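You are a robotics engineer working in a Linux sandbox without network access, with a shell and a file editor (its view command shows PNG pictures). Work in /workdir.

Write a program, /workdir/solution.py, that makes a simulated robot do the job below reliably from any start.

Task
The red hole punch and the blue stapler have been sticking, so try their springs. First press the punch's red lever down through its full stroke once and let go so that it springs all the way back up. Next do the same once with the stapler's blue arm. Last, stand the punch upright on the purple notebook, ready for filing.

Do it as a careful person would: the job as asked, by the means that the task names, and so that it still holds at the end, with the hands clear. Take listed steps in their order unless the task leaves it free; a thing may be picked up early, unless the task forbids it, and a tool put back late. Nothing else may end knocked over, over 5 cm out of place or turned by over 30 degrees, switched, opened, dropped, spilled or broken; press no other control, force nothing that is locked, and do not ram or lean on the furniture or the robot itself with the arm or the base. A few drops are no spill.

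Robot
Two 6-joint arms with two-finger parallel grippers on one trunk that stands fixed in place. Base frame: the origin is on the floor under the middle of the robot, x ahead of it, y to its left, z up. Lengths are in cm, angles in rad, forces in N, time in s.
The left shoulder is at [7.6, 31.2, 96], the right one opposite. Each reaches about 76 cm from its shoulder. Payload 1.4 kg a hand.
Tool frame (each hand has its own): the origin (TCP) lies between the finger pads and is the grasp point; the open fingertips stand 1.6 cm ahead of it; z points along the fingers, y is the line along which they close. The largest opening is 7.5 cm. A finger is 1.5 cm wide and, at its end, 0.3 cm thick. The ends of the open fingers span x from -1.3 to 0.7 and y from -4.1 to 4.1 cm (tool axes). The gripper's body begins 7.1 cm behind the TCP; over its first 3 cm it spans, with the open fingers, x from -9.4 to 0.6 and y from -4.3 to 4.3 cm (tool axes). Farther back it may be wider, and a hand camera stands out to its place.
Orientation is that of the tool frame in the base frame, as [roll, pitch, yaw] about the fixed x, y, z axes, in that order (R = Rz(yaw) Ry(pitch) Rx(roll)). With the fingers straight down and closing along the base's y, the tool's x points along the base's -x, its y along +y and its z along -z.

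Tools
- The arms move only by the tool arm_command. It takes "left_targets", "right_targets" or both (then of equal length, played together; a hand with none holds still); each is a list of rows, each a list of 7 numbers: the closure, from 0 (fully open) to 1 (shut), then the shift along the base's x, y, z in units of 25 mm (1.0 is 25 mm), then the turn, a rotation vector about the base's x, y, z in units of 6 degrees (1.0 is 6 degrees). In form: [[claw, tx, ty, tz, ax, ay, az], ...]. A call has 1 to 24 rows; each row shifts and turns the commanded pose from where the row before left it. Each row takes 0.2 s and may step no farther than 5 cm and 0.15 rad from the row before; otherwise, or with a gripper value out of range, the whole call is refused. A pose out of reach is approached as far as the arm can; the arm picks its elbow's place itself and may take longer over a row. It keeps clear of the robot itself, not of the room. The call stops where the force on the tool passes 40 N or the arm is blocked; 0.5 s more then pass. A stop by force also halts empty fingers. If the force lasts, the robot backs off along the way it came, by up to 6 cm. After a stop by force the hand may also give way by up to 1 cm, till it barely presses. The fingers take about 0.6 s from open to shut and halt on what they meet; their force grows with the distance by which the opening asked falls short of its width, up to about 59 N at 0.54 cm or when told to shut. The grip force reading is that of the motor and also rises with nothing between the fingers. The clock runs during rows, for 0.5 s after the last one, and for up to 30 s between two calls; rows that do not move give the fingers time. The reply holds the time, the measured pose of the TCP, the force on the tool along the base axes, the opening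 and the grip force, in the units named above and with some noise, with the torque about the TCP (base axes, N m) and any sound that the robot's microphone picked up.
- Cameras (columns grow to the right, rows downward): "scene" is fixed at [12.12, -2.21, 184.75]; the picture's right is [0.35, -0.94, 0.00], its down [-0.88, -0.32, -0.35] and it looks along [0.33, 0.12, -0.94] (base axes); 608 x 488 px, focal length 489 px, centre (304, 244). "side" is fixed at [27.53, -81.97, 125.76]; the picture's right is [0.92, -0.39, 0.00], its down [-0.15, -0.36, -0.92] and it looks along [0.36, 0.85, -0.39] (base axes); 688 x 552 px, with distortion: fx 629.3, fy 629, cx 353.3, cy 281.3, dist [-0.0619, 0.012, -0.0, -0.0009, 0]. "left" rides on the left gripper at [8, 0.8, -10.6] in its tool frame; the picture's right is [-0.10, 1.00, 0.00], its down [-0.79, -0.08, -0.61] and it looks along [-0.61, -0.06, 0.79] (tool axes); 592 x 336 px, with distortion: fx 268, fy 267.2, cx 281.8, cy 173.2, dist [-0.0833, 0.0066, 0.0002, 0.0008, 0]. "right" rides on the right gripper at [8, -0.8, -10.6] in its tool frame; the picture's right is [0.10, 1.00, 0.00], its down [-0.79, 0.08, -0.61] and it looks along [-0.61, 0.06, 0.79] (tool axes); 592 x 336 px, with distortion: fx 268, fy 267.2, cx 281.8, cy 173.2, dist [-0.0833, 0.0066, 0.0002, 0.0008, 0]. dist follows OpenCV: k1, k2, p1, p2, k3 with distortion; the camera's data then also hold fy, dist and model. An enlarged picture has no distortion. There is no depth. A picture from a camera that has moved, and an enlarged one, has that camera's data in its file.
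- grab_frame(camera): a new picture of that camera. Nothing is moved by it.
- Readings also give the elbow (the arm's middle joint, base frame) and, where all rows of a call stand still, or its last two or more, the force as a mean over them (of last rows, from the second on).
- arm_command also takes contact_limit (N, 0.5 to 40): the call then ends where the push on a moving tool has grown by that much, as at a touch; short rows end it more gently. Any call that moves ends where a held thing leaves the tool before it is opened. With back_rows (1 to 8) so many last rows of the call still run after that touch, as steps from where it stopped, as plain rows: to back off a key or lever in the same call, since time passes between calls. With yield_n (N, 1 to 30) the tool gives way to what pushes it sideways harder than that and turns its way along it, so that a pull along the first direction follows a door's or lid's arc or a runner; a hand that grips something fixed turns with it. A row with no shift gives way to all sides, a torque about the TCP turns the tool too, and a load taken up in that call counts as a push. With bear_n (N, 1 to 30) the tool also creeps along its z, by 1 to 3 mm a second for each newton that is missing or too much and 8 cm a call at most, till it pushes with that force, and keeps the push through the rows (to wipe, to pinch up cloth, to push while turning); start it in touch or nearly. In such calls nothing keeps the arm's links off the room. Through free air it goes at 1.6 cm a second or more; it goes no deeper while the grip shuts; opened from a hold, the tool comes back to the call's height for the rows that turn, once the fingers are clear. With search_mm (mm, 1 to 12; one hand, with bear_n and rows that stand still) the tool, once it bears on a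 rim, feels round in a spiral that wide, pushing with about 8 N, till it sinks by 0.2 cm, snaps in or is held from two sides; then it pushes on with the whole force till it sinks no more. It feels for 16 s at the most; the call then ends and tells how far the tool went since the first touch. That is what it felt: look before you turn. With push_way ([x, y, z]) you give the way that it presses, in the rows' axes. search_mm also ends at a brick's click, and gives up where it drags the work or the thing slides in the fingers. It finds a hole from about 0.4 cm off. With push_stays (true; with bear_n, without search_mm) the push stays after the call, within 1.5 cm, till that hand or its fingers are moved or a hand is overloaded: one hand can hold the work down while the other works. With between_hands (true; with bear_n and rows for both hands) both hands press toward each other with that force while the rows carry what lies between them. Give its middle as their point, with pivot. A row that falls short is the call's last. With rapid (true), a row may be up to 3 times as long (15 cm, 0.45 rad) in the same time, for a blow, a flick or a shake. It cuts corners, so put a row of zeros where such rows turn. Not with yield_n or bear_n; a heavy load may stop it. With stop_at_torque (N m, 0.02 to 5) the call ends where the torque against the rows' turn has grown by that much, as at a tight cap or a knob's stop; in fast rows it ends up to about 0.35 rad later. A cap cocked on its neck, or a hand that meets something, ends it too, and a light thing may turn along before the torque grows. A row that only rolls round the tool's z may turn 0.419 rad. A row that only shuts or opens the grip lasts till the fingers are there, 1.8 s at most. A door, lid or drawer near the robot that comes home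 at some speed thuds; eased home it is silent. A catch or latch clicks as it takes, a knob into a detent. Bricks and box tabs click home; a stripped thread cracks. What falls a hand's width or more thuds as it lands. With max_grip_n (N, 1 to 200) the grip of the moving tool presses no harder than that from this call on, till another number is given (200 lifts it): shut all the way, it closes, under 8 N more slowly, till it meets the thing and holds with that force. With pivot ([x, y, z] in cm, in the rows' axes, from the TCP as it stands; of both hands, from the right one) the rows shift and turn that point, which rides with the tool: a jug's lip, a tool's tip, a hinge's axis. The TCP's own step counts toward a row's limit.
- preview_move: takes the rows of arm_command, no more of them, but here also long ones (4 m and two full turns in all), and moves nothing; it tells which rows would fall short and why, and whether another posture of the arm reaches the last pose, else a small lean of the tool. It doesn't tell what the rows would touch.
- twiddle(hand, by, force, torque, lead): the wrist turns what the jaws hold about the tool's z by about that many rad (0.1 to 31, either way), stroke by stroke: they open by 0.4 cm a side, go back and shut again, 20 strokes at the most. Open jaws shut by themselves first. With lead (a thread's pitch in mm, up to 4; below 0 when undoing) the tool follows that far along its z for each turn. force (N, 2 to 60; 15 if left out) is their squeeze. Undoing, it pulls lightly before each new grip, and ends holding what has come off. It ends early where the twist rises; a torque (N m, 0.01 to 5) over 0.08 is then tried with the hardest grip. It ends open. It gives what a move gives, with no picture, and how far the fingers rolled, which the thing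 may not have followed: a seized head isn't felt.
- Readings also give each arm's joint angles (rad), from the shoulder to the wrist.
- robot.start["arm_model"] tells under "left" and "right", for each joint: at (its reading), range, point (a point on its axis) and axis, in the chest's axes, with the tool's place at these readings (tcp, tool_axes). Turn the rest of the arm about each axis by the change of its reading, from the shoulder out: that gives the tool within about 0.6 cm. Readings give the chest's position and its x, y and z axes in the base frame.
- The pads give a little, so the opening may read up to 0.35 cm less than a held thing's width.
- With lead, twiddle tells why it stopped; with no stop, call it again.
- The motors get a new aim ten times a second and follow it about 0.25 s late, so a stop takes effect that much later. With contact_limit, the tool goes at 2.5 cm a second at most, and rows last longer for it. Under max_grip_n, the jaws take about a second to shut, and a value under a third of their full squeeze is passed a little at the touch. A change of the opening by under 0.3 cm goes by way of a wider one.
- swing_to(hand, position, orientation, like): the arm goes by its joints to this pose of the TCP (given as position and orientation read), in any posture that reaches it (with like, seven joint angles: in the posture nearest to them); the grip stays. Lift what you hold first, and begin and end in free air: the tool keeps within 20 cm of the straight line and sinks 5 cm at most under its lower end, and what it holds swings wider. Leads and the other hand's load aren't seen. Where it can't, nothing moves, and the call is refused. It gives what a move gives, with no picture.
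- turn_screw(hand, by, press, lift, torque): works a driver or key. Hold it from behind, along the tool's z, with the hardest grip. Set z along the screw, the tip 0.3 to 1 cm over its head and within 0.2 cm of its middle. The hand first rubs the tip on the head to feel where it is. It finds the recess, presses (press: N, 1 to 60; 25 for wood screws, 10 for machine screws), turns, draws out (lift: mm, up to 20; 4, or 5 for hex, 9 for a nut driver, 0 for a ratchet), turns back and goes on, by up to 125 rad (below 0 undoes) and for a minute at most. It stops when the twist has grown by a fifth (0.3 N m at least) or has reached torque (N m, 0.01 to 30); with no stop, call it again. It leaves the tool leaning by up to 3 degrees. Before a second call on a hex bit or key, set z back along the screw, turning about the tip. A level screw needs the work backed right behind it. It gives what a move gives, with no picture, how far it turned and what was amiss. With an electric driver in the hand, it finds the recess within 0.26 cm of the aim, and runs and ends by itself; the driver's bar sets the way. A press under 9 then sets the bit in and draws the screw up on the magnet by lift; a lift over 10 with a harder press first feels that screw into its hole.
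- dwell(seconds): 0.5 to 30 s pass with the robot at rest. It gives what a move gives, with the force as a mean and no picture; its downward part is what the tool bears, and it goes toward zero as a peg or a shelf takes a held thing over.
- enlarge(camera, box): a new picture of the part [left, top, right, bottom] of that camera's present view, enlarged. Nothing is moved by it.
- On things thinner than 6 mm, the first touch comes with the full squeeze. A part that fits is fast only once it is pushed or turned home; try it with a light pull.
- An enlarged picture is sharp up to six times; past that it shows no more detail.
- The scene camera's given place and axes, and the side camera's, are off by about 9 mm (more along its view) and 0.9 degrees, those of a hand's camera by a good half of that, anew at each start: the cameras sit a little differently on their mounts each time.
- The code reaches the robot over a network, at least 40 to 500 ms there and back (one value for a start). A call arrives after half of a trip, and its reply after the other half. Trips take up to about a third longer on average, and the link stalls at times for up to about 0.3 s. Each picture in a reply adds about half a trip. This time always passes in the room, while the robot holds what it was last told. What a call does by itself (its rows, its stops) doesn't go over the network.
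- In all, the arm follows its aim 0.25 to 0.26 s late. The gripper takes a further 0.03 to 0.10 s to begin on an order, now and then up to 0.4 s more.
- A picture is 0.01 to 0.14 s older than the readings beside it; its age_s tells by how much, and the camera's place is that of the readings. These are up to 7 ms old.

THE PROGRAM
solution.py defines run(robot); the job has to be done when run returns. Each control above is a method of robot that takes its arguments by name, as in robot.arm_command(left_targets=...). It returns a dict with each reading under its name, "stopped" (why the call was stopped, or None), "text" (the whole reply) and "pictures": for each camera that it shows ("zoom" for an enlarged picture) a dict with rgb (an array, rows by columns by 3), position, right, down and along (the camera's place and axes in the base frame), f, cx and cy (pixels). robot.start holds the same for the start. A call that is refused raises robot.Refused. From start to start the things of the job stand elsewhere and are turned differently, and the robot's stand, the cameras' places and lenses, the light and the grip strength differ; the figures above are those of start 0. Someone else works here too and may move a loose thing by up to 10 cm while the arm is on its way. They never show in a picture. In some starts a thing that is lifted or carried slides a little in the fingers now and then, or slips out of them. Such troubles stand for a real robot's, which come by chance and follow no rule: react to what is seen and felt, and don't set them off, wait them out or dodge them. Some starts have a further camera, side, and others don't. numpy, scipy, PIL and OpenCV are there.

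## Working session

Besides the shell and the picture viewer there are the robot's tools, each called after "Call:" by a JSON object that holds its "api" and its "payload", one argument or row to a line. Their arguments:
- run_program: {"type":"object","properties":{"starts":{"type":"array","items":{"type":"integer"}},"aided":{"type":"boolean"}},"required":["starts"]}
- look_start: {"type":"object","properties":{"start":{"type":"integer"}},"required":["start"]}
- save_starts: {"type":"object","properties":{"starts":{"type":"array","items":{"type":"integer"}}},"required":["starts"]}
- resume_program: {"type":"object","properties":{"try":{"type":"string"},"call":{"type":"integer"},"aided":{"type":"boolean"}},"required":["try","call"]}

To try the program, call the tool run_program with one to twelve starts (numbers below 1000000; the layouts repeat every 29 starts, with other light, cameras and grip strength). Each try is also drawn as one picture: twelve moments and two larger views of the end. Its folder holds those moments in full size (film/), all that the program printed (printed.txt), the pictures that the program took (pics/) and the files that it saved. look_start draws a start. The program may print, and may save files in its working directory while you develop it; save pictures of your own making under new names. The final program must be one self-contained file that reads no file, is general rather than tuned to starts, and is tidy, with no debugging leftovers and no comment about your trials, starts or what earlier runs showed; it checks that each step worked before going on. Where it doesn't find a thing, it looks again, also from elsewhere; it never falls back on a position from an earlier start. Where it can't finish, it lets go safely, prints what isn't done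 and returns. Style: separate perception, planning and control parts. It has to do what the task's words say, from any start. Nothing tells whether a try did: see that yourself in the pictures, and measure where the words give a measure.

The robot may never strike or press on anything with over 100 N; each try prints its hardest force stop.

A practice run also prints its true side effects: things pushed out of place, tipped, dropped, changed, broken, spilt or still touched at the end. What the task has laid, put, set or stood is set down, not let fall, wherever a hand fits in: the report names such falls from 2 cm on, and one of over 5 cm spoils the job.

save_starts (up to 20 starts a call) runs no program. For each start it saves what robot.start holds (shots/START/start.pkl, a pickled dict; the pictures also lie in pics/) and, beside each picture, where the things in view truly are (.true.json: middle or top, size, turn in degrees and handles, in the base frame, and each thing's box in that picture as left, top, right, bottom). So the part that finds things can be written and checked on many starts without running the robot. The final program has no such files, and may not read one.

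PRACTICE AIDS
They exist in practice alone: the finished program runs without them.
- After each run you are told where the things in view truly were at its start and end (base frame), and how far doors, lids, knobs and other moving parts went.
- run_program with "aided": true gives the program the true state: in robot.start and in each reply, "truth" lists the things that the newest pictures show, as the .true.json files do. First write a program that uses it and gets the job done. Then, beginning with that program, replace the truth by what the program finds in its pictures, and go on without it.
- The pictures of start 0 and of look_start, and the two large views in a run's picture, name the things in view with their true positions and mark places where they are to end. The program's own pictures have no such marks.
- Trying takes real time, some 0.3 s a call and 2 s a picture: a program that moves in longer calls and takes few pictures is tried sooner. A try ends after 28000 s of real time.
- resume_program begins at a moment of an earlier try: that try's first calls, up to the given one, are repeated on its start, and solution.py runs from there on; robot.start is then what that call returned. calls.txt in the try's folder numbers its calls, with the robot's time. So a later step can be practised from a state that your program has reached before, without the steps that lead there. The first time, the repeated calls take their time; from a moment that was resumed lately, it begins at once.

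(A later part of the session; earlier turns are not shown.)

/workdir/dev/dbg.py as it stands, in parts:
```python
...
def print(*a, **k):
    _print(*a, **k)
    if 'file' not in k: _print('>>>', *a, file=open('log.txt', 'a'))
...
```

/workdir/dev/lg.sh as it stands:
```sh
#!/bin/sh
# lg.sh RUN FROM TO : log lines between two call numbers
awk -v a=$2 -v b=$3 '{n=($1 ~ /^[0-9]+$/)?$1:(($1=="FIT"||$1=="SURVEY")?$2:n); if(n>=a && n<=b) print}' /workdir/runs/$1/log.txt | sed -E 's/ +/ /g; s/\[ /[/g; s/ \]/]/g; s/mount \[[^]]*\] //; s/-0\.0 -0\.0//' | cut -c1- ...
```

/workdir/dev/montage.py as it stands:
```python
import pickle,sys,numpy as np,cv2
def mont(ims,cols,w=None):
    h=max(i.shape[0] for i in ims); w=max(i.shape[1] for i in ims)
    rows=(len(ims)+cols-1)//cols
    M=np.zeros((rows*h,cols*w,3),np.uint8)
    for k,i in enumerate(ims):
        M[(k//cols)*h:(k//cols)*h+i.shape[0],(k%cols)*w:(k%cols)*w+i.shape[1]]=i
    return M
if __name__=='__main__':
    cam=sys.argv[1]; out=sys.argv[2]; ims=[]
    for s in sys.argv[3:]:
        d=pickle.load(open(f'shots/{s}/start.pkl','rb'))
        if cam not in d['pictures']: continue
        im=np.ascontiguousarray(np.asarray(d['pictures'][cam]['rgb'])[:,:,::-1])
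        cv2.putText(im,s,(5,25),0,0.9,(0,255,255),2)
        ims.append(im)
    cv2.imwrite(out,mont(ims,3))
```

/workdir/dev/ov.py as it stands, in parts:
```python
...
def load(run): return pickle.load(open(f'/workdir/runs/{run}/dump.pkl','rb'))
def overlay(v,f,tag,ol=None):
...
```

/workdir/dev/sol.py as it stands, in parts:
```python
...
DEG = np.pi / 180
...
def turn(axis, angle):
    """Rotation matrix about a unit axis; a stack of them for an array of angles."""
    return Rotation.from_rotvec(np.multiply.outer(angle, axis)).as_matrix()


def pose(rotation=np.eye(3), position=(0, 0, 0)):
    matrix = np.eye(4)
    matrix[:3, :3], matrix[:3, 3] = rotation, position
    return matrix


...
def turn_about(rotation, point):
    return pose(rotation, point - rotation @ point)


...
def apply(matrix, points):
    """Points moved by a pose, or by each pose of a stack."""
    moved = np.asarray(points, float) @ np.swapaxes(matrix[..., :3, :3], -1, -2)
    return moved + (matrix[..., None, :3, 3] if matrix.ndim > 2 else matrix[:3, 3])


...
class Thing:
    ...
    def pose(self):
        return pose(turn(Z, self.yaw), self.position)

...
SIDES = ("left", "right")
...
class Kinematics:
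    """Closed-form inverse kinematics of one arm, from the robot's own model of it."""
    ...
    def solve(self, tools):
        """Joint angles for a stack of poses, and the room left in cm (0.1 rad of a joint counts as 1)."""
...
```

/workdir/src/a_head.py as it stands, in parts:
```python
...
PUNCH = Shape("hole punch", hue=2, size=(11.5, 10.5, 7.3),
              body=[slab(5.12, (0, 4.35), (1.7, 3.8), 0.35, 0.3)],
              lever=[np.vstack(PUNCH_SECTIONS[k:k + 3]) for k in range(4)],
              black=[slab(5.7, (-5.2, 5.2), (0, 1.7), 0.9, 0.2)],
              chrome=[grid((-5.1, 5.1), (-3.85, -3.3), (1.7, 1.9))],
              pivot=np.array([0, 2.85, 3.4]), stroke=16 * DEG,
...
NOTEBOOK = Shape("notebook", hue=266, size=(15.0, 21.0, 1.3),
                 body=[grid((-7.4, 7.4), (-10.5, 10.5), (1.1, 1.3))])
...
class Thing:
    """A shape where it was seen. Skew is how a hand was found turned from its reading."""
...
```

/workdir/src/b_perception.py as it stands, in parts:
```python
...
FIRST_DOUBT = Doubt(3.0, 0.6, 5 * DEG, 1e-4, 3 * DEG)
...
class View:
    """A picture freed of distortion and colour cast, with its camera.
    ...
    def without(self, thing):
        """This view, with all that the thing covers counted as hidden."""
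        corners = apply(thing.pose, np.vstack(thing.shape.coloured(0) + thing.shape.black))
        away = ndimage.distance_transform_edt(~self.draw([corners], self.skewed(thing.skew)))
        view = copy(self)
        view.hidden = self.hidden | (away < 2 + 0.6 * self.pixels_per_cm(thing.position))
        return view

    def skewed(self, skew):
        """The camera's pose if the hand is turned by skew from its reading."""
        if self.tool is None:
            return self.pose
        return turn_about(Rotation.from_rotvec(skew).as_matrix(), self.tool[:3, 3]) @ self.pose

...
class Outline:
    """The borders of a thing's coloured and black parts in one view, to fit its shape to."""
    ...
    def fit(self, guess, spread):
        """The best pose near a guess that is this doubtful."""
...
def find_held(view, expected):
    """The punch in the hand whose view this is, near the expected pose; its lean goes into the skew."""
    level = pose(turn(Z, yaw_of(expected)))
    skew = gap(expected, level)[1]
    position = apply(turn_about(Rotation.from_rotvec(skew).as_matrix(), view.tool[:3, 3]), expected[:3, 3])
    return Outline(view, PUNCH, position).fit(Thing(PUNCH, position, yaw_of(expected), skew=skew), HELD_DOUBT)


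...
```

```bash
cd /workdir && sh dev/lg.sh 012_start12 4 200 165
```

```text
SURVEY 5 hole punch [52.19 23.5 80.02] y168 m0.97; stapler [59.79 9.08 80.] y-90 m0.97; notebook [58.52 -23.58 79.98] y98 m0.98; off [0. 0. 0.] front [0. 46.8]
PLAN left slope 70 y_z 0.00
 6 l swing -> [44.8 23.81 96.43] F [-8.3 0.5 -2.8] w 7.5 P[51.4, 24.4, 81.9] y169 t0  
FIT 7 hole punch [51.4 24.52 79.73] yaw 170.5 ang 0.0 skew [1.01 2.58 0.19] m 0.98 c 58 d [-0.79 1.02 -0.29] ERR [-0. 0.12 -0.27] 1.5
 8 l [0. 0. 0.] -> [44.84 23.84 96.43] F [-2.4 -0. -0.7] w 0.0 P[51.4, 24.4, 81.9] y169 t0  
 9 l [6.51 3.68 -4.7] -> [51.13 27.43 91.84] F [-8.8 -0.4 -1.4] w 0.0 P[51.4, 24.4, 81.9] y169 t0  
FIT 10 hole punch [51.6 24.38 79.96] yaw 170.7 ang 0.0 skew [0.39 2.37 0.16] m 0.98 c 7 d [0.2 -0.15 0.23] ERR [0.2 -0.02 -0.04] 1.7
 11 l [0.24 -0.04 -1.] -> [51.71 27.44 91.33] F [-0.2 -0.3 2.3] w 0.0 P[51.4, 24.4, 81.9] y169 t0  
 12 l [-0.18 -0.04 -1.] -> [51.61 27.43 90.24] F [-0.3 -0.4 2.] w 0.0 P[51.4, 24.4, 81.9] y169 t0  
 13 l [-0.1 -0.03 -1.] -> [51.54 27.44 89.22] F [1.3 -0.4 2.6] w 0.0 P[51.4, 24.4, 81.9] y169 t0  
 14 l [-0.05 -0.04 -1.] -> [51.51 27.53 88.69] F [3.3 0. 5.6] w 0.0 P[51.4, 24.4, 81.9] y169 t0 2.4 -0.0 
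 15 l [-0.03 -0.09 -1.] -> [51.55 27.64 88.2] F [2.7 -0.2 7.5] w 0.0 P[51.4, 24.4, 81.9] y169 t0 6.5 -0.0 
 16 l [0.06 -0.01 -1.] -> [51.58 27.74 87.81] F [-0.3 0.3 9.5] w 0.0 P[51.4, 24.4, 81.9] y169 t0 9.4 -0.0 
 17 l [-0.12 0.02 -1.] -> [51.61 27.89 87.34] F [0.2 0.1 12.1] w 0.0 P[51.4, 24.4, 81.9] y169 t0 13.3 -0.0 
 18 l [-0.09 0.01 -1.] -> [51.63 27.94 86.96] F [-0.2 0.4 15.2] w 0.0 P[51.4, 24.4, 81.9] y169 t0 16.0 -0.0 
 19 l [-0.11 0.03 -1.] -> [51.64 27.97 86.92] F [-2.2 0. 18.] w 0.0 P[51.4, 24.4, 81.9] y169 t0 16.0 -0.0 
 20 l [-0.43 0.02 -1.] -> [51.62 27.99 86.84] F [-4.3 0.2 21.2] w 0.0 P[51.4, 24.4, 81.9] y169 t0 16.0 -0.0 
FIT 21 hole punch [51.83 24.12 79.78] yaw 170.4 ang 17.7 skew [-0.34 2. 0.3] m 0.97 c 40 d [0.23 -0.25 -0.18] ERR [0.43 -0.28 -0.22] 1.4
FIT 21 hole punch [51.84 24.1 79.8] yaw 170.3 ang 18.2 skew [-0.52 1.94 0.32] m 0.97 c 34 d [0.24 -0.27 -0.16] ERR [0.44 -0.3 -0.2] 1.3
 22 l [0. 0. 11.68] -> [50.31 27.48 92.29] F [1.2 -0. -2.9] w 0.0 P[51.5, 24.4, 81.9] y169 t0  
 23 l [-6.01 -2.66 3.94] -> [44.85 24.86 97.] F [7.6 -0.9 2.1] w 0.0 P[51.5, 24.4, 81.9] y169 t0  
 24 l [0. 0. 0.] -> [44.87 24.89 96.96] F [-0.4 0.1 0.] w 7.5 P[51.5, 24.4, 81.9] y169 t0  
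FIT 25 hole punch [51.43 24.06 79.76] yaw 170.6 ang 2.0 skew [-0.09 3.14 0.66] m 0.97 c 11 d [-0.17 -0.32 -0.2] ERR [-0.07 -0.34 -0.24] 1.6
FIT 25 hole punch [51.42 23.92 79.81] yaw 170.4 ang 2.7 skew [-0.54 3.13 0.42] m 0.97 c 14 d [-0.18 -0.46 -0.15] ERR [-0.08 -0.48 -0.19] 1.4
 26 l swing -> [22.17 52.38 99.97] F [3.1 3.4 2.5] w 7.5 P[51.5, 24.4, 81.9] y169 t0  
SURVEY 28 hole punch [51.35 24.51 80.02] y168 m0.96; stapler [59.02 10.04 80.] y-90 m0.98; notebook [57.72 -22.56 79.98] y98 m0.98; off [-0.79 1.02 0.] front [0. 46.
PLAN left slope 65 y_z 0.00
 29 l swing -> [51.14 12.98 95.97] F [-9.4 2.9 -3.9] w 7.5 P[51.5, 24.4, 81.9] y169 t0  
FIT 30 stapler [59.25 10.02 80.04] yaw -88.0 ang 0.0 skew [1.98 1.73 0.22] m 0.97 c 18 d [0.22 -0.02 0.04] ERR [0.25 0.02 0.04] 2.0
 31 l [0. 0. 0.] -> [51.16 13.02 95.92] F [-5.2 1.7 -1.3] w 0.0 P[51.5, 24.4, 81.9] y169 t0  
 32 l [3.46 -2.88 -5.13] -> [54.54 10.81 90.74] F [-6.2 2.3 -0.5] w 0.0 P[51.5, 24.4, 81.9] y169 t0  
FIT 33 stapler [59.14 9.44 80.19] yaw -87.9 ang -0.0 skew [1.69 1.6 0.68] m 0.97 c 19 d [-0.1 -0.58 0.16] ERR [0.14 -0.56 0.19] 2.1
 34 l [-0.04 -0.8 -1.] -> [54.73 9.88 89.94] F [-5.6 2.8 -0.2] w 0.0 P[51.5, 24.4, 81.9] y169 t0  
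 35 l [-0.18 -0.2 -1.] -> [54.71 9.51 89.23] F [1. 0.3 1.9] w 0.0 P[51.5, 24.4, 81.9] y169 t0  
 36 l [-0.17 0.07 -1.] -> [54.41 9.53 87.85] F [3.2 -0.9 2.2] w 0.0 P[51.5, 24.4, 81.9] y169 t0 -0.0 0.7 
 37 l [0.05 0.05 -1.] -> [54.27 9.53 87.32] F [2.8 -0.6 4.4] w 0.0 P[51.5, 24.4, 81.9] y169 t0 -0.0 3.5 
 38 l [0.08 0.05 -1.] -> [54.2 9.6 86.8] F [-1.1 1. 5.] w 0.0 P[51.5, 24.4, 81.9] y169 t0 -0.0 6.1 
 39 l [0.04 -0. -1.] -> [54.13 9.58 86.26] F [-1. 0.3 6.6] w 0.0 P[51.5, 24.4, 81.9] y169 t0 -0.0 8.8 
 40 l [-0.01 0.01 -1.] -> [54.16 9.62 86.15] F [2.2 -1. 11.5] w 0.0 P[51.5, 24.4, 81.9] y169 t0 -0.0 9.0 
 41 l [-0.14 0.05 -1.] -> [54.15 9.6 86.08] F [-1.2 0.5 14.1] w 0.0 P[51.5, 24.4, 81.9] y169 t0 -0.0 9.0 
FIT 42 stapler [59.22 9.51 79.84] yaw -87.6 ang 8.2 skew [2.34 2.33 0.72] m 0.98 c 18 d [0.08 0.07 -0.35] ERR [0.22 -0.49 -0.16] 2.4
FIT 42 stapler [59.22 9.51 79.92] yaw -87.6 ang 8.5 skew [2.12 2.01 0.74] m 0.98 c 14 d [0.07 0.06 -0.28] ERR [0.22 -0.49 -0.08] 2.4
 43 l [0. 0. 9.74] -> [54.33 9.67 92.22] F [-6.6 2.8 -2.5] w 0.0 P[51.5, 24.4, 81.9] y169 t0  
 44 l [-2.95 2.96 3.56] -> [51.42 12.43 95.32] F [8.9 -3.8 2.9] w 0.0 P[51.5, 24.4, 81.9] y169 t0  
 45 l [0. 0. 0.] -> [51.16 12.51 95.18] F [1.8 -1.4 -0.3] w 7.5 P[51.5, 24.4, 81.9] y169 t0  
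FIT 46 stapler [59.25 9.9 80.04] yaw -87.7 ang -0.4 skew [1.92 2.11 0.43] m 0.97 c 14 d [0.11 0.45 -0.16] ERR [0.25 -0.1 0.04] 2.3
FIT 46 stapler [59.32 9.85 80.17] yaw -87.7 ang 0.1 skew [1.64 1.71 0.47] m 0.97 c 18 d [0.18 0.41 -0.03] ERR [0.32 -0.15 0.17] 2.3
 47 l swing -> [22.18 52.33 99.94] F [4.7 3.6 2.9] w 7.5 P[51.5, 24.4, 81.9] y169 t0  
SURVEY 49 hole punch [51.55 24.51 80.02] y168 m0.98; stapler [59.13 10.09 80.] y-90 m0.97; notebook [57.83 -22.57 79.98] y98 m0.98; off [-0.68 1.01 0.] front [0. 46.
PLAN left d90/m35/u slide [53.55 26.51 80.02] yaw -150 h 0.0
 50 l swing -> [40.65 28.64 95.06] F [2.8 -0.2 -2.8] w 7.5 P[51.5, 24.4, 81.9] y169 t0  
FIT 51 hole punch [51.52 24.67 79.97] yaw 169.0 ang 0.0 skew [2.95 2.62 0.17] m 0.94 c 11 d [-0.03 0.16 -0.04] ERR [0.02 0.27 -0.03] 0.0
 52 l [0. 0. 0.] -> [40.62 28.62 95.09] F [1.7 -0.2 -0.7] w 5.41 P[51.5, 24.4, 81.9] y169 t0  
 53 l [2.3 -0.14 -4.67] -> [43.07 28.3 91.04] F [-0.8 -1.4 3.6] w 5.41 P[51.5, 24.4, 81.9] y169 t0  
FIT 54 hole punch [51.61 24.71 79.97] yaw 169.2 ang 0.0 skew [2.94 2.27 0.45] m 0.93 c 55 d [0.09 0.04 -0.] ERR [0.11 0.31 -0.03] 0.2
 55 l [2.17 0.13 -2.13] -> [44.83 28.66 88.38] F [-3.1 -1. 3.2] w 5.41 P[51.5, 24.4, 81.9] y169 t0  
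 56 l [0.41 -0.23 0.53] -> [45.26 28.49 88.79] F [1. 0.9 -3.5] w 5.41 P[51.5, 24.4, 81.9] y169 t0  
FIT 57 hole punch [51.65 24.46 80.01] yaw 169.5 ang 0.0 skew [2.83 2.29 0.73] m 0.96 c 47 d [0.04 -0.25 0.03] ERR [0.15 0.06 0.01] 0.5
 58 l [3.14 -0.44 -1.97] -> [48.32 27.95 86.88] F [-3.2 0.4 2.6] w 5.41 P[51.5, 24.4, 81.9] y169 t0  
 59 l [0. 0. 0.] -> [48.96 27.75 87.83] F [-1.7 0.5 1.2] w 2.24 P[51.7, 24.2, 82.4] y170 t5 (far_down -1 side 5) 1.0 -0.0 
 60 l [-0.58 0.26 -1.01] -> [49.1 27.07 87.81] F [-3.1 1. 3.] w 2.24 P[52.3, 23.6, 82.6] y177 t6 (far_down -3 side 6) 1.3 -0.0 
 61 l [-0.71 0.7 -0.99] -> [49.36 26.93 87.64] F [-2.5 -1.3 2.1] w 2.3 P[53.1, 23.7, 82.8] y-174 t7 (far_down -6 side 6) 2.3 -0.0 
 62 l [-0.82 0.52 -0.82] -> [49.44 26.95 87.31] F [-1.7 -1.1 4.9] w 2.38 P[53.8, 24.2, 82.8] y-165 t7 (far_down -9 side 5) 3.5 -0.0 
 63 l [-0.6 0.14 -0.49] -> [48.66 27.42 86.64] F [-2.3 -2.5 6.3] w 2.65 P[53.8, 24.7, 82.7] y-163 t8 (far_down -13 side 2) 5.4 -0.0 
 64 l [0.18 -0.33 0.18] -> [48.61 27.45 86.56] F [2.7 -5.1 4.] w 2.65 P[53.6, 24.7, 82.6] y-164 t7 (far_down -13 side 1) 6.2 -0.0 
 65 l [0. 0. 0.] -> [47.28 28.88 85.71] F [0.2 -2. 4.8] w 5.46 P[53.7, 24.5, 81.9] y-165 t0 1.7 -0.0 
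 66 l [-3.96 -3.52 3.76] -> [42.16 25.76 87.3] F [2. -0.3 -2.] w 5.42 P[53.7, 24.4, 81.9] y-164 t0  
 67 l [0. 0. 9.2] -> [41.9 25.89 96.08] F [0.4 0.5 -2.3] w 5.42 P[53.7, 24.4, 81.9] y-164 t0  
 68 l swing -> [21.96 52.05 99.61] F [1.1 -0.6 -2.9] w 5.42 P[53.7, 24.4, 81.9] y-164 t0  
 69 l [0. 0. 0.] -> [21.95 51.99 99.63] F [-0.7 -1.4 -2.6] w 7.5 P[53.7, 24.4, 81.9] y-164 t0  
SURVEY 71 hole punch [53.77 24.53 80.02] y-164 m0.97; stapler [59.12 10.09 80.] y-90 m0.97; notebook [57.8 -22.56 79.98] y98 m0.98; off [-0.71 1.02 0.] front [0. 46.
PLAN left d59/m10/n final [57.8 -22.56 81.28] yaw 170 h 13.8
 72 l swing -> [43.32 28.32 96.49] F [0.9 3. 1.2] w 7.5 P[53.7, 24.4, 81.9] y-164 t0  
FIT 73 hole punch [53.91 24.53 80.46] yaw -164.0 ang 0.0 skew [0.6 1.88 0.24] m 0.97 c 5 d [0.15 -0. 0.45] ERR [0.21 0.13 0.46] -0.0
 74 l [0. 0. 0.] -> [43.24 28.28 96.5] F [2.3 0.9 -1.8] w 4.2 P[53.7, 24.4, 81.9] y-164 t0  
 75 l [0. -0.19 -8.52] -> [43.23 28.18 88.36] F [1.7 -0.6 4.5] w 4.2 P[53.7, 24.4, 81.9] y-164 t0  
FIT 76 hole punch [56.37 24.27 80.79] yaw -162.5 ang 0.0 skew [1.64 -0.29 -0.71] m 0.88 c 40 d [2.45 -0.25 0.33] ERR [-1.33 -0.03 0.79] -3.5
>>> Trying again: the hole punch has been moved
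 77 l [0. 0. 9.27] -> [42.95 27.89 96.96] F [-0.6 0.6 -3.2] w 4.2 P[63.3, 24.1, 81.9] y-153 t0  
 78 l swing -> [21.98 51.87 99.88] F [-0.3 -3.6 -3.4] w 4.2 P[63.3, 24.1, 81.9] y-153 t0  
 79 l [0. 0. 0.] -> [21.99 51.87 99.89] F [-0.4 -1.5 -1.5] w 7.5 P[63.3, 24.1, 81.9] y-153 t0  
SURVEY 81 hole punch [63.46 24.11 80.01] y-153 m0.97; stapler [59.17 10.09 80.] y-90 m0.97; notebook [57.87 -22.56 79.98] y98 m0.98; off [-0.64 1.02 0.] front [0. 46
PLAN left d59/m10/n final [57.87 -22.56 81.28] yaw 170 h 13.8
 82 l swing -> [52.51 25.68 97.18] F [-3.1 1. 1.9] w 7.5 P[63.3, 24.1, 81.9] y-153 t0  
FIT 83 hole punch [63.56 24.25 80.46] yaw -152.0 ang 0.0 skew [0.91 2.43 0.62] m 0.98 c 57 d [0.1 0.13 0.45] ERR [0.26 0.15 0.46] 1.0
 84 l [0. 0. 0.] -> [52.49 25.73 97.15] F [0.1 0.2 2.1] w 4.2 P[63.3, 24.1, 81.9] y-153 t0  
 85 l [-0.11 -0.21 -9.17] -> [52.28 25.54 87.77] F [-1. 0.8 4.5] w 4.2 P[63.3, 24.1, 81.9] y-153 t0  
FIT 86 hole punch [63.36 24.08 80.61] yaw -151.1 ang 0.0 skew [1.39 2.07 0.83] m 0.87 c 54 d [-0.2 -0.17 0.15] ERR [0.06 -0.02 0.61] 1.9
 87 l [2.56 -0.39 0.05] -> [54.64 25.19 87.79] F [-3.4 1.3 4.3] w 4.2 P[63.3, 24.1, 81.9] y-153 t0  
FIT 88 hole punch [63.35 24.02 80.71] yaw -151.2 ang 0.0 skew [2.29 1. 1.09] m 0.87 c 54 d [-0.01 -0.06 0.1] ERR [0.05 -0.08 0.71] 1.8
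 89 l [3.97 -0.12 -0.3] -> [58.49 25.02 87.75] F [-3.1 1.3 2.3] w 4.2 P[63.3, 24.1, 81.9] y-153 t0  
 90 l [0. 0. 0.] -> [59.1 24.97 88.58] F [-0.6 0.2 1.3] w 0.92 P[63.4, 24.0, 82.7] y-151 t7 (far_down 2 side 7)  
 91 l [0. 0. 5.08] -> [58.27 25.05 89.94] F [3.4 -0.4 -6.] w 0.92 P[61.8, 24.0, 83.4] y-150 t13 (far_down 5 side 12)  
 92 l [0.34 0.02 10.49] -> [58.17 24.94 96.87] F [0.6 -0.2 -7.] w 0.92 P[62.4, 23.8, 90.5] y-152 t7 (far_down 2 side 6)  
 93 l [0.44 0.13 3.56] -> [59.05 25. 100.09] F [-1. -1.2 -8.6] w 0.92 P[63.9, 23.8, 94.2] y-153 t2 (far_down -1 side 1)  
 94 l [-2.88 -8.4 0.34] -> [56.8 16.69 101.41] F [5.1 -1.1 -6.4] w 0.92 P[61.7, 14.9, 95.7] y-162 t2 (far_down -2 side -1)  
 95 l [-3.16 -8.87 -0.98] -> [53.06 8.04 100.22] F [1.5 -0.1 -5.4] w 0.92 P[57.6, 5.9, 94.3] y-170 t0  
 96 l [0.92 -9.04 0.21] -> [54.21 -0.94 101.14] F [-4.5 2.9 -1.5] w 0.92 P[58.7, -3.6, 95.3] y-177 t2 (far_down -1 side -2)  
 97 l [0.17 -8.92 -0.71] -> [54.4 -9.76 100.24] F [-5.3 5.4 -2.3] w 0.92 P[58.5, -12.8, 94.1] y176 t1 (far_down -1 side 0)  
 98 l [0.43 -9.01 0.19] -> [55.07 -18.7 100.09] F [-9.4 8.9 -3.5] w 0.92 P[58.8, -22.2, 93.7] y169 t0  
FIT 99 hole punch [57.94 -22.72 93.86] yaw 164.8 ang -0.0 skew [3.38 2.07 4.06] m 0.91 c 30 d [-0.1 -0.18 0.41] ERR [-0.86 -0.52 2.06] -4.2
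FIT 99 notebook [56.6 -22.6 80.29] yaw 98.6 ang -0.0 skew [3.74 4.93 1.57] m 0.99 c 4 d [-1.27 -0.04 0.31] ERR [-1.4 0.2 0.29] 0.6
 100 l [-1.69 -0.16 -9.08] -> [53.06 -18.75 89.73] F [0. 0.7 -0.1] w 0.92 P[57.3, -21.5, 83.4] y175 t2 (far_down 2 side -1)  stopped in row 5 (left hand): the arm wa
 101 l [0.32 -0.11 1.28] -> [53.13 -18.82 89.59] F [-4.3 6. 1.5] w 0.9 P[57.4, -21.6, 83.4] y176 t1 (far_down 0 side -1)  
 102 l [0.25 -0.04 1.42] -> [53.24 -18.73 89.69] F [-4.1 4.9 -2.] w 0.9 P[57.5, -21.6, 83.4] y176 t1 (far_down 0 side -1)  
 103 l [0.14 -0.13 1.32] -> [53.53 -18.77 90.16] F [-3.2 3.2 -2.2] w 0.9 P[58.0, -21.5, 83.8] y177 t2 (far_down 0 side -2)  
 104 l [-0.15 -0.09 0.85] -> [53.41 -18.77 89.47] F [0.8 -0.5 -0.7] w 0.92 P[57.7, -21.6, 83.3] y177 t1 (far_down 0 side -1)  stopped in row 1 (left hand): the arm w
 105 l [-0.03 -0.09 1.54] -> [53.35 -18.79 89.57] F [3. -2.5 -2.1] w 0.9 P[57.6, -21.6, 83.3] y177 t1 (far_down 0 side -1)  
 107 l [0. 0. -1.] -> [53.33 -18.78 89.46] F [-2.3 2.7 1.7] w 0.9 P[57.7, -21.6, 83.3] y176 t1 (far_down 0 side -1)  
 108 l [0. 0. -1.] -> [53.3 -18.79 89.32] F [-5.5 5.7 4.5] w 0.92 P[57.7, -21.7, 83.4] y176 t2 (far_down -1 side -2) 0.5 -0.0 
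 109 l [0. 0. -1.] -> [53.28 -18.9 89.23] F [-4.6 5.1 4.4] w 0.92 P[57.8, -21.9, 83.5] y176 t3 (far_down -1 side -3) 1.5 -0.0 
 110 l [0. 0. -1.] -> [53.41 -19.04 89.08] F [-6.7 6.5 5.7] w 0.92 P[58.0, -22.1, 83.6] y176 t4 (far_down -2 side -4) 2.6 -0.0 
 111 l [0. 0. -1.] -> [53.38 -19.07 88.97] F [-5.4 5.8 5.8] w 0.92 P[58.0, -22.3, 83.7] y176 t5 (far_down -3 side -5) 3.6 -0.0 
 112 l [0. 0. -1.] -> [53.5 -19.22 88.83] F [-5. 4.7 6.] w 0.92 P[58.2, -22.5, 83.7] y176 t6 (far_down -5 side -6) 4.5 -0.0 
 113 l [0. 0. -1.] -> [53.59 -19.33 88.68] F [-6.6 6.6 7.7] w 0.92 P[58.3, -22.7, 83.9] y176 t7 (far_down -6 side -7) 5.7 -0.0 
 114 l [0. 0. 0.] -> [53.64 -19.29 87.61] F [-1.8 1.8 4.5] w 4.27 P[58.4, -22.5, 83.2] y177 t0  
 115 l [-5.44 3.54 -0.36] -> [48.15 -15.51 84.98] F [3.6 -2.7 -3.8] w 4.23 P[58.2, -22.3, 83.2] y176 t0  
 116 l [0. 0. 11.52] -> [48.35 -15.36 95.41] F [2.9 -2.1 -3.] w 4.25 P[58.2, -22.3, 83.2] y176 t0  
 117 l swing -> [22.06 51.93 99.54] F [0.3 -0.7 -3.3] w 4.25 P[58.2, -22.3, 83.2] y176 t0  
 118 l [0. 0. 0.] -> [22.06 51.92 99.58] F [0.4 -0.8 -2.7] w 7.5 P[58.2, -22.3, 83.2] y176 t0  
SURVEY 120 hole punch [58.19 -22.31 81.3] y175 m0.94; stapler [59.28 10.1 80.] y-90 m0.97; notebook [58.65 -23.29 79.97] y98 m0.96; off [-0.57 1.02 0.] front [-0.02 
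>>> Done.
```

```bash
cd /workdir && cat > dev/t_stiff.py <<'E'
import sys,pickle; sys.path.insert(0,'/workdir/dev')
from sol import *
np.set_printoptions(precision=2,suppress=True,linewidth=200)
def jac(K,q):
    M=np.eye(4); cols=[]
    for p,a,d in zip(K.points,K.axes,q-K.angles):
        cols.append((apply(M,p),M[:3,:3]@a)); M=M@turn_about(turn(a,d),p)
    t=(M@K.tool)[:3,3]
    return np.array([np.r_[np.cross(a,t-p),a] for p,a in cols]).T
def data(run):
    D=pickle.load(open(f'/workdir/runs/{run}/dump.pkl','rb')); K={s:Kinematics(D['start'],s) for s in SIDES}; cmd={}; out=[]; prev={}
    for n,c,sd,kw,r,st in D['moves']:
        P=pose(Rotation.from_euler('xyz',r['orientation']).as_matrix(),r['position'])
        if c=='swing_to': cmd[sd]=pose(Rotation.from_euler('xyz',kw['orientation']).as_matrix(),kw['position'])
        elif sd in cmd:
            for row in kw[sd+'_targets']:
                row=np.array(row); C=cmd[sd]; cmd[sd]=pose(Rotation.from_rotvec(row[4:]*6*DEG).as_matrix()@C[:3,:3],C[:3,3]+row[1:4]*2.5)
        if st: cmd.pop(sd,None)
        q=K[sd].solve(P[None])[0][0]
        if sd in cmd:
            qc=K[sd].solve(cmd[sd][None])[0][0]; J=jac(K[sd],q)
            F=np.array(r.get('mean force',r['wrist_force'])); tau=J.T@np.r_[F/100,r['torque']]
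            out.append((n,c,qc-q,tau,q-prev.get(sd,q),cmd[sd][:3,3]-P[:3,3],F,r['gripper_width']))
        prev[sd]=q
    return out
if __name__=='__main__':
    o=data(sys.argv[1])
    for n,c,e,t,dq,d,F,w in o:
        if n<26 or 82<=n<99: print(n,c[:3],'e',e/DEG,'tau',t,'dq',(dq/DEG).round(0),'d',d.round(1))
    A=np.array([x[2] for x in o if x[1]!='swing_to']); T=np.array([x[3] for x in o if x[1]!='swing_to'])
    for j in range(6): p=np.polyfit(A[:,j],T[:,j],1); print(j,p,np.std(T[:,j]-np.polyval(p,A[:,j])),np.std(T[:,j]))
E
python3 dev/t_stiff.py 012_start12 | sed -E 's/ +/ /g; s/\[ /[/g; s/ \]/]/g'
```

```text
1 swi e [-0.14 -0.48 0.43 -0.18 -0.1 0.39] tau [0.1 -0.53 -1.86 -1.17 0.01 -0.06] dq [0. 0. 0. 0. 0. 0.] d [-0.1 -0.1 0.]
3 swi e [-0.14 -0.72 0.61 0.01 -0.29 0.1] tau [0.31 -0.37 -1.62 -1.16 -0.1 0.02] dq [-54. -28. 24. -11. -0. 0.] d [-0.1 0.2 0.]
6 swi e [-0.09 0.62 -0.58 0.44 0.33 0.17] tau [0.26 0.92 2.79 2.02 -0.09 0.05] dq [63. 21. -15. -12. 1. 6.] d [0.1 0.1 -0.1]
8 arm e [-0.09 0.48 -0.38 0.32 0.19 0.06] tau [0.14 0.28 0.83 0.62 -0.05 0.02] dq [-0. 0. -0. 0. 0. 0.] d [0.1 0.1 -0.1]
9 arm e [-0.4 0.63 -0.38 -0.31 -0.51 -0.41] tau [0.35 0.94 2.76 2.14 -0.11 0.09] dq [-6. 13. -7. -7. -2. -5.] d [0.3 0.2 -0.2]
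11 arm e [-0.3 0.73 0.43 -0.47 -0.43 -0.37] tau [0.1 -0.96 -0.61 -0.05 -0. 0.04] dq [-0. 1. 0. -2. -0. -0.] d [-0.1 0.1 -0.7]
12 arm e [-0.27 0.36 0.85 -0.75 -0.46 -0.29] tau [0.15 -0.79 -0.46 0.02 0.02 0.03] dq [0. 0. 2. -2. 0. -0.] d [-0.1 0.1 -0.6]
13 arm e [-0.21 0.33 0.86 -0.73 -0.44 -0.24] tau [0.1 -1.2 -1.14 -0.43 -0.02 0.05] dq [-0. 0. 2. -2. -0. -0.] d [-0.2 0.1 -0.6]
14 arm e [-0.1 0.8 1.19 -1.3 -0.54 -0.08] tau [-0.12 -2.55 -2.52 -0.96 0.08 0.] dq [-0. -0. 1. -2. 0. -0.] d [-0.2 -0.1 -1.1]
15 arm e [-0.02 1.38 1.4 -1.69 -1.04 -0.01] tau [0.02 -3.37 -2.94 -0.93 0.09 -0.02] dq [0. 0. 1. -2. 1. 0.] d [-0.3 -0.3 -1.6]
16 arm e [0.01 2.08 1.7 -2.52 -1.31 0.02] tau [-0.16 -3.93 -2.54 -0.26 0.14 -0.02] dq [-0. 0. 1. -1. 0. -0.] d [-0.2 -0.4 -2.2]
17 arm e [0.12 2.61 2.07 -3.01 -1.44 0.12] tau [-0.1 -5.09 -3.46 -0.52 0.15 0.01] dq [-0. 0. 1. -2. 0. -0.] d [-0.4 -0.5 -2.7]
18 arm e [0.14 3.22 2.53 -3.81 -1.55 0.13] tau [-0.22 -6.35 -4.2 -0.56 0.22 -0.02] dq [-0. 0. 1. -1. 0. -0.] d [-0.5 -0.5 -3.4]
19 arm e [0.15 4.43 2.81 -4.6 -1.51 0.2] tau [0. -7.4 -4.45 -0.31 0.15 -0.03] dq [-0. -1. 1. -1. -0. -0.] d [-0.6 -0.5 -4.3]
20 arm e [0.18 5.6 2.96 -4.6 -1.51 0.17] tau [-0.06 -8.53 -4.73 -0.08 0.19 -0.01] dq [-0. -1. 2. -2. 0. 0.] d [-1. -0.5 -5.2]
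22 arm e [0.1 -0.73 -0.92 0.43 0.23 0.16] tau [0.01 1.14 0.49 -0.19 -0.01 -0.02] dq [0. -1. -12. 18. -2. 0.] d [0.3 -0. 1.]
23 arm e [0.37 -0.65 0.35 0.23 0.57 0.35] tau [0.01 -0.72 -2.55 -1.95 -0.05 -0.01] dq [5. -15. 10. 2. 2. 4.] d [-0.3 -0.1 0.2]
24 arm e [0.47 -0.73 0.37 0.24 0.7 0.39] tau [-0.01 -0.01 0.08 0.08 -0. 0.01] dq [-0. 0. -0. -0. -0. -0.] d [-0.3 -0.1 0.3]
82 swi e [-0.01 0.54 0.56 -0.33 -0.09 0.33] tau [-0.27 -0.96 -0.08 -0.29 -0.04 -0.02] dq [53. 12. 36. -108. -1. 77.] d [-0.2 -0. -0.7]
84 arm e [0.13 0.54 0.55 -0.45 0.11 0.04] tau [-0.09 -0.94 -0.89 -0.49 0.02 0.07] dq [-0. -0. 0. 0. -0. 0.] d [-0.2 -0.1 -0.6]
85 arm e [0.13 0.82 0.03 -0.52 0.04 0.33] tau [-0.27 -1.76 -0.92 -0.82 -0.01 0.13] dq [1. 23. 5. -30. 1. 1.] d [-0.1 -0.1 -0.4]
87 arm e [0.27 0.61 -0.49 0.4 0.34 0.17] tau [-0.43 -1.74 -0.36 -0.78 0. 0.09] dq [1. 2. -6. 3. 1. 1.] d [0.1 -0.1 -0.4]
89 arm e [-0. 1.04 -1.04 0.92 -0.29 0.23] tau [-0.52 -1.03 -0. -0.44 0.06 0.03] dq [0. 3. -10. 8. 0. 0.] d [0.2 -0.1 -0.6]
90 arm e [0.06 0.77 0.07 1.83 0.03 -0.09] tau [-0.09 -0.83 -0.51 -0.48 -0.01 0.09] dq [-0. 0. -1. -1. -0. 0.] d [-0.4 -0. -1.5]
91 arm e [0.15 -1.75 -0.3 -1.29 0.1 -0.05] tau [0. 2.67 1.09 0.9 0.17 -0.16] dq [-0. -8. -0. 14. -0. -0.] d [0.5 -0.1 2.3]
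92 arm e [-0.19 -2.13 -1.85 -6.05 -0.53 0.9] tau [0.04 3.62 2.82 1.69 0.11 -0.34] dq [-0. -9. 0. 1. -2. -1.] d [0.9 0. 5.8]
93 arm e [-0.32 -1.92 -2.04 -6.73 -0.72 1.3] tau [0.64 4.56 4.02 2.28 -0.14 -0.43] dq [-0. -0. -1. -4. -0. 1.] d [0.5 0.1 6.1]
94 arm e [0.05 -2.24 -0.44 -6.73 0.04 1.06] tau [-0.13 3.63 1.79 1.53 0.26 -0.35] dq [9. -2. 2. -2. -1. 0.] d [-0.2 -0. 5.2]
95 arm e [0.13 -1.42 -1.71 -6.62 0.21 1.01] tau [-0.23 2.92 2.12 1.42 0.1 -0.23] dq [12. -0. 2. -0. 5. -1.] d [0.4 -0.2 5.4]
96 arm e [0.14 -0.95 -1.46 -6.01 -0.05 1.08] tau [0. 0.74 1.83 0.66 -0.12 -0.16] dq [9. 9. -14. 3. 2. 0.] d [0.2 -0.3 4.7]
97 arm e [0.07 -0.93 -1.64 -5.87 -0.43 1.09] tau [-0.52 1.13 2.35 0.8 -0.03 -0.18] dq [7. 10. -16. 7. -0. 0.] d [0.2 -0.4 4.9]
98 arm e [0.25 -1.01 -1.81 -5.81 -0.3 0.97] tau [0.18 1.85 3.36 1.21 -0.42 -0.14] dq [5. 13. -23. 10. -3. -0.] d [-0.1 -0.5 5.2]
0 [-54.9 0.03] 0.2636237016173187 0.4544075325276121
1 [-92.3 0.13] 0.9472826621008956 2.5624675086164457
2 [-90.24 -0.14] 0.971076905118047 2.007496042902758
3 [-7.63 -0.13] 0.8622050516766537 0.9493095086782363
4 [-2.52 0.03] 0.15922677248998587 0.16316352654887487
5 [-9.98 0.02] 0.08535601942776762 0.12043533971048115
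```

```bash
cd /workdir && cat > dev/t_book.py <<'E'
import sys; sys.path.insert(0,'/workdir/dev')
from ov import *
ims=[]
for arg in sys.argv[1:]:
    run,ns=arg.split(':'); D=load(run)
    for n in map(int,ns.split(',')):
        v=View(*D['views'][n]); fs=[f for f in D['fits'] if f['n']<=n]
        rp=[f for f in fs if f['name']=='hole punch'][-1]; rb=[f for f in fs if f['name']=='notebook'][0]
        v0=View(*D['views'][rp['n']]); g=Thing(PUNCH,*rp['guess'])
        held=np.linalg.inv(turn_about(Rotation.from_rotvec(-g.skew).as_matrix(),v0.tool[:3,3])@g.pose)@v0.tool
        P=find_held(v,v.tool@np.linalg.inv(held)); w=v.without(P); b=Thing(NOTEBOOK,*rb['guess']); ol=Outline(w,NOTEBOOK,b.position)
        print(run,n,'punch',P.position,P.skew/DEG,P.match,'true',rp['true'],rb['true'],len(ol.coloured))
        for h in (0.3,1.0,2.0):
            B=ol.fit(b,FIRST_DOUBT._replace(place=2,height=h)); rel=w.skewed(B.skew)@np.linalg.inv(v.skewed(P.skew))@P.pose
            print('  ',h,B.position,B.skew/DEG,round(B.match,2),'rel',rel[:3,3]-B.position,'true',rp['true'][0]-rb['true'][0],'tilt',np.degrees(np.arccos(rel[2,2])).round(1))
        ims+=[overlay(v,P,f'{run} {n}'),overlay(w,B,'',ol)]
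cv2.imwrite('/workdir/dev/m1.png',mont(ims,2))
E
python3 dev/t_book.py 012_start12:99,106
```

```text
012_start12 99 punch [ 57.94 -22.72  93.86] [3.38 2.07 4.06] 0.912672743310791 true (array([ 58.8, -22.2,  91.8]), 169.0) (array([ 58. , -22.8,  80. ]), 98.0) 128
   0.3 [ 56.43 -22.66  80.28] [3.64 5.24 1.43] 0.99 rel [ 0.97 -0.17 13.42] true [ 0.8  0.6 11.8] tilt 3.3
   1.0 [ 57.12 -22.73  81.13] [3.61 2.09 1.06] 1.0 rel [ 0.59 -0.11 12.71] true [ 0.8  0.6 11.8] tilt 0.2
   2.0 [ 57.39 -22.74  81.4 ] [3.64 1.01 0.99] 1.0 rel [ 0.43 -0.11 12.49] true [ 0.8  0.6 11.8] tilt 1.0
012_start12 106 punch [ 56.82 -22.36  83.28] [1.94 2.72 4.42] 0.9197230814552954 true (array([ 58.8, -22.2,  91.8]), 169.0) (array([ 58. , -22.8,  80. ]), 98.0) 128
   0.3 [ 58.83 -22.34  80.01] [3.9  0.99 2.25] 0.69 rel [-1.97  0.06  3.25] true [ 0.8  0.6 11.8] tilt 2.5
   1.0 [ 58.6  -22.4   80.22] [3.89 0.95 2.42] 0.69 rel [-1.73  0.13  3.04] true [ 0.8  0.6 11.8] tilt 2.6
   2.0 [ 58.27 -22.48  80.53] [3.88 0.91 2.73] 0.69 rel [-1.38  0.23  2.74] true [ 0.8  0.6 11.8] tilt 2.6
```

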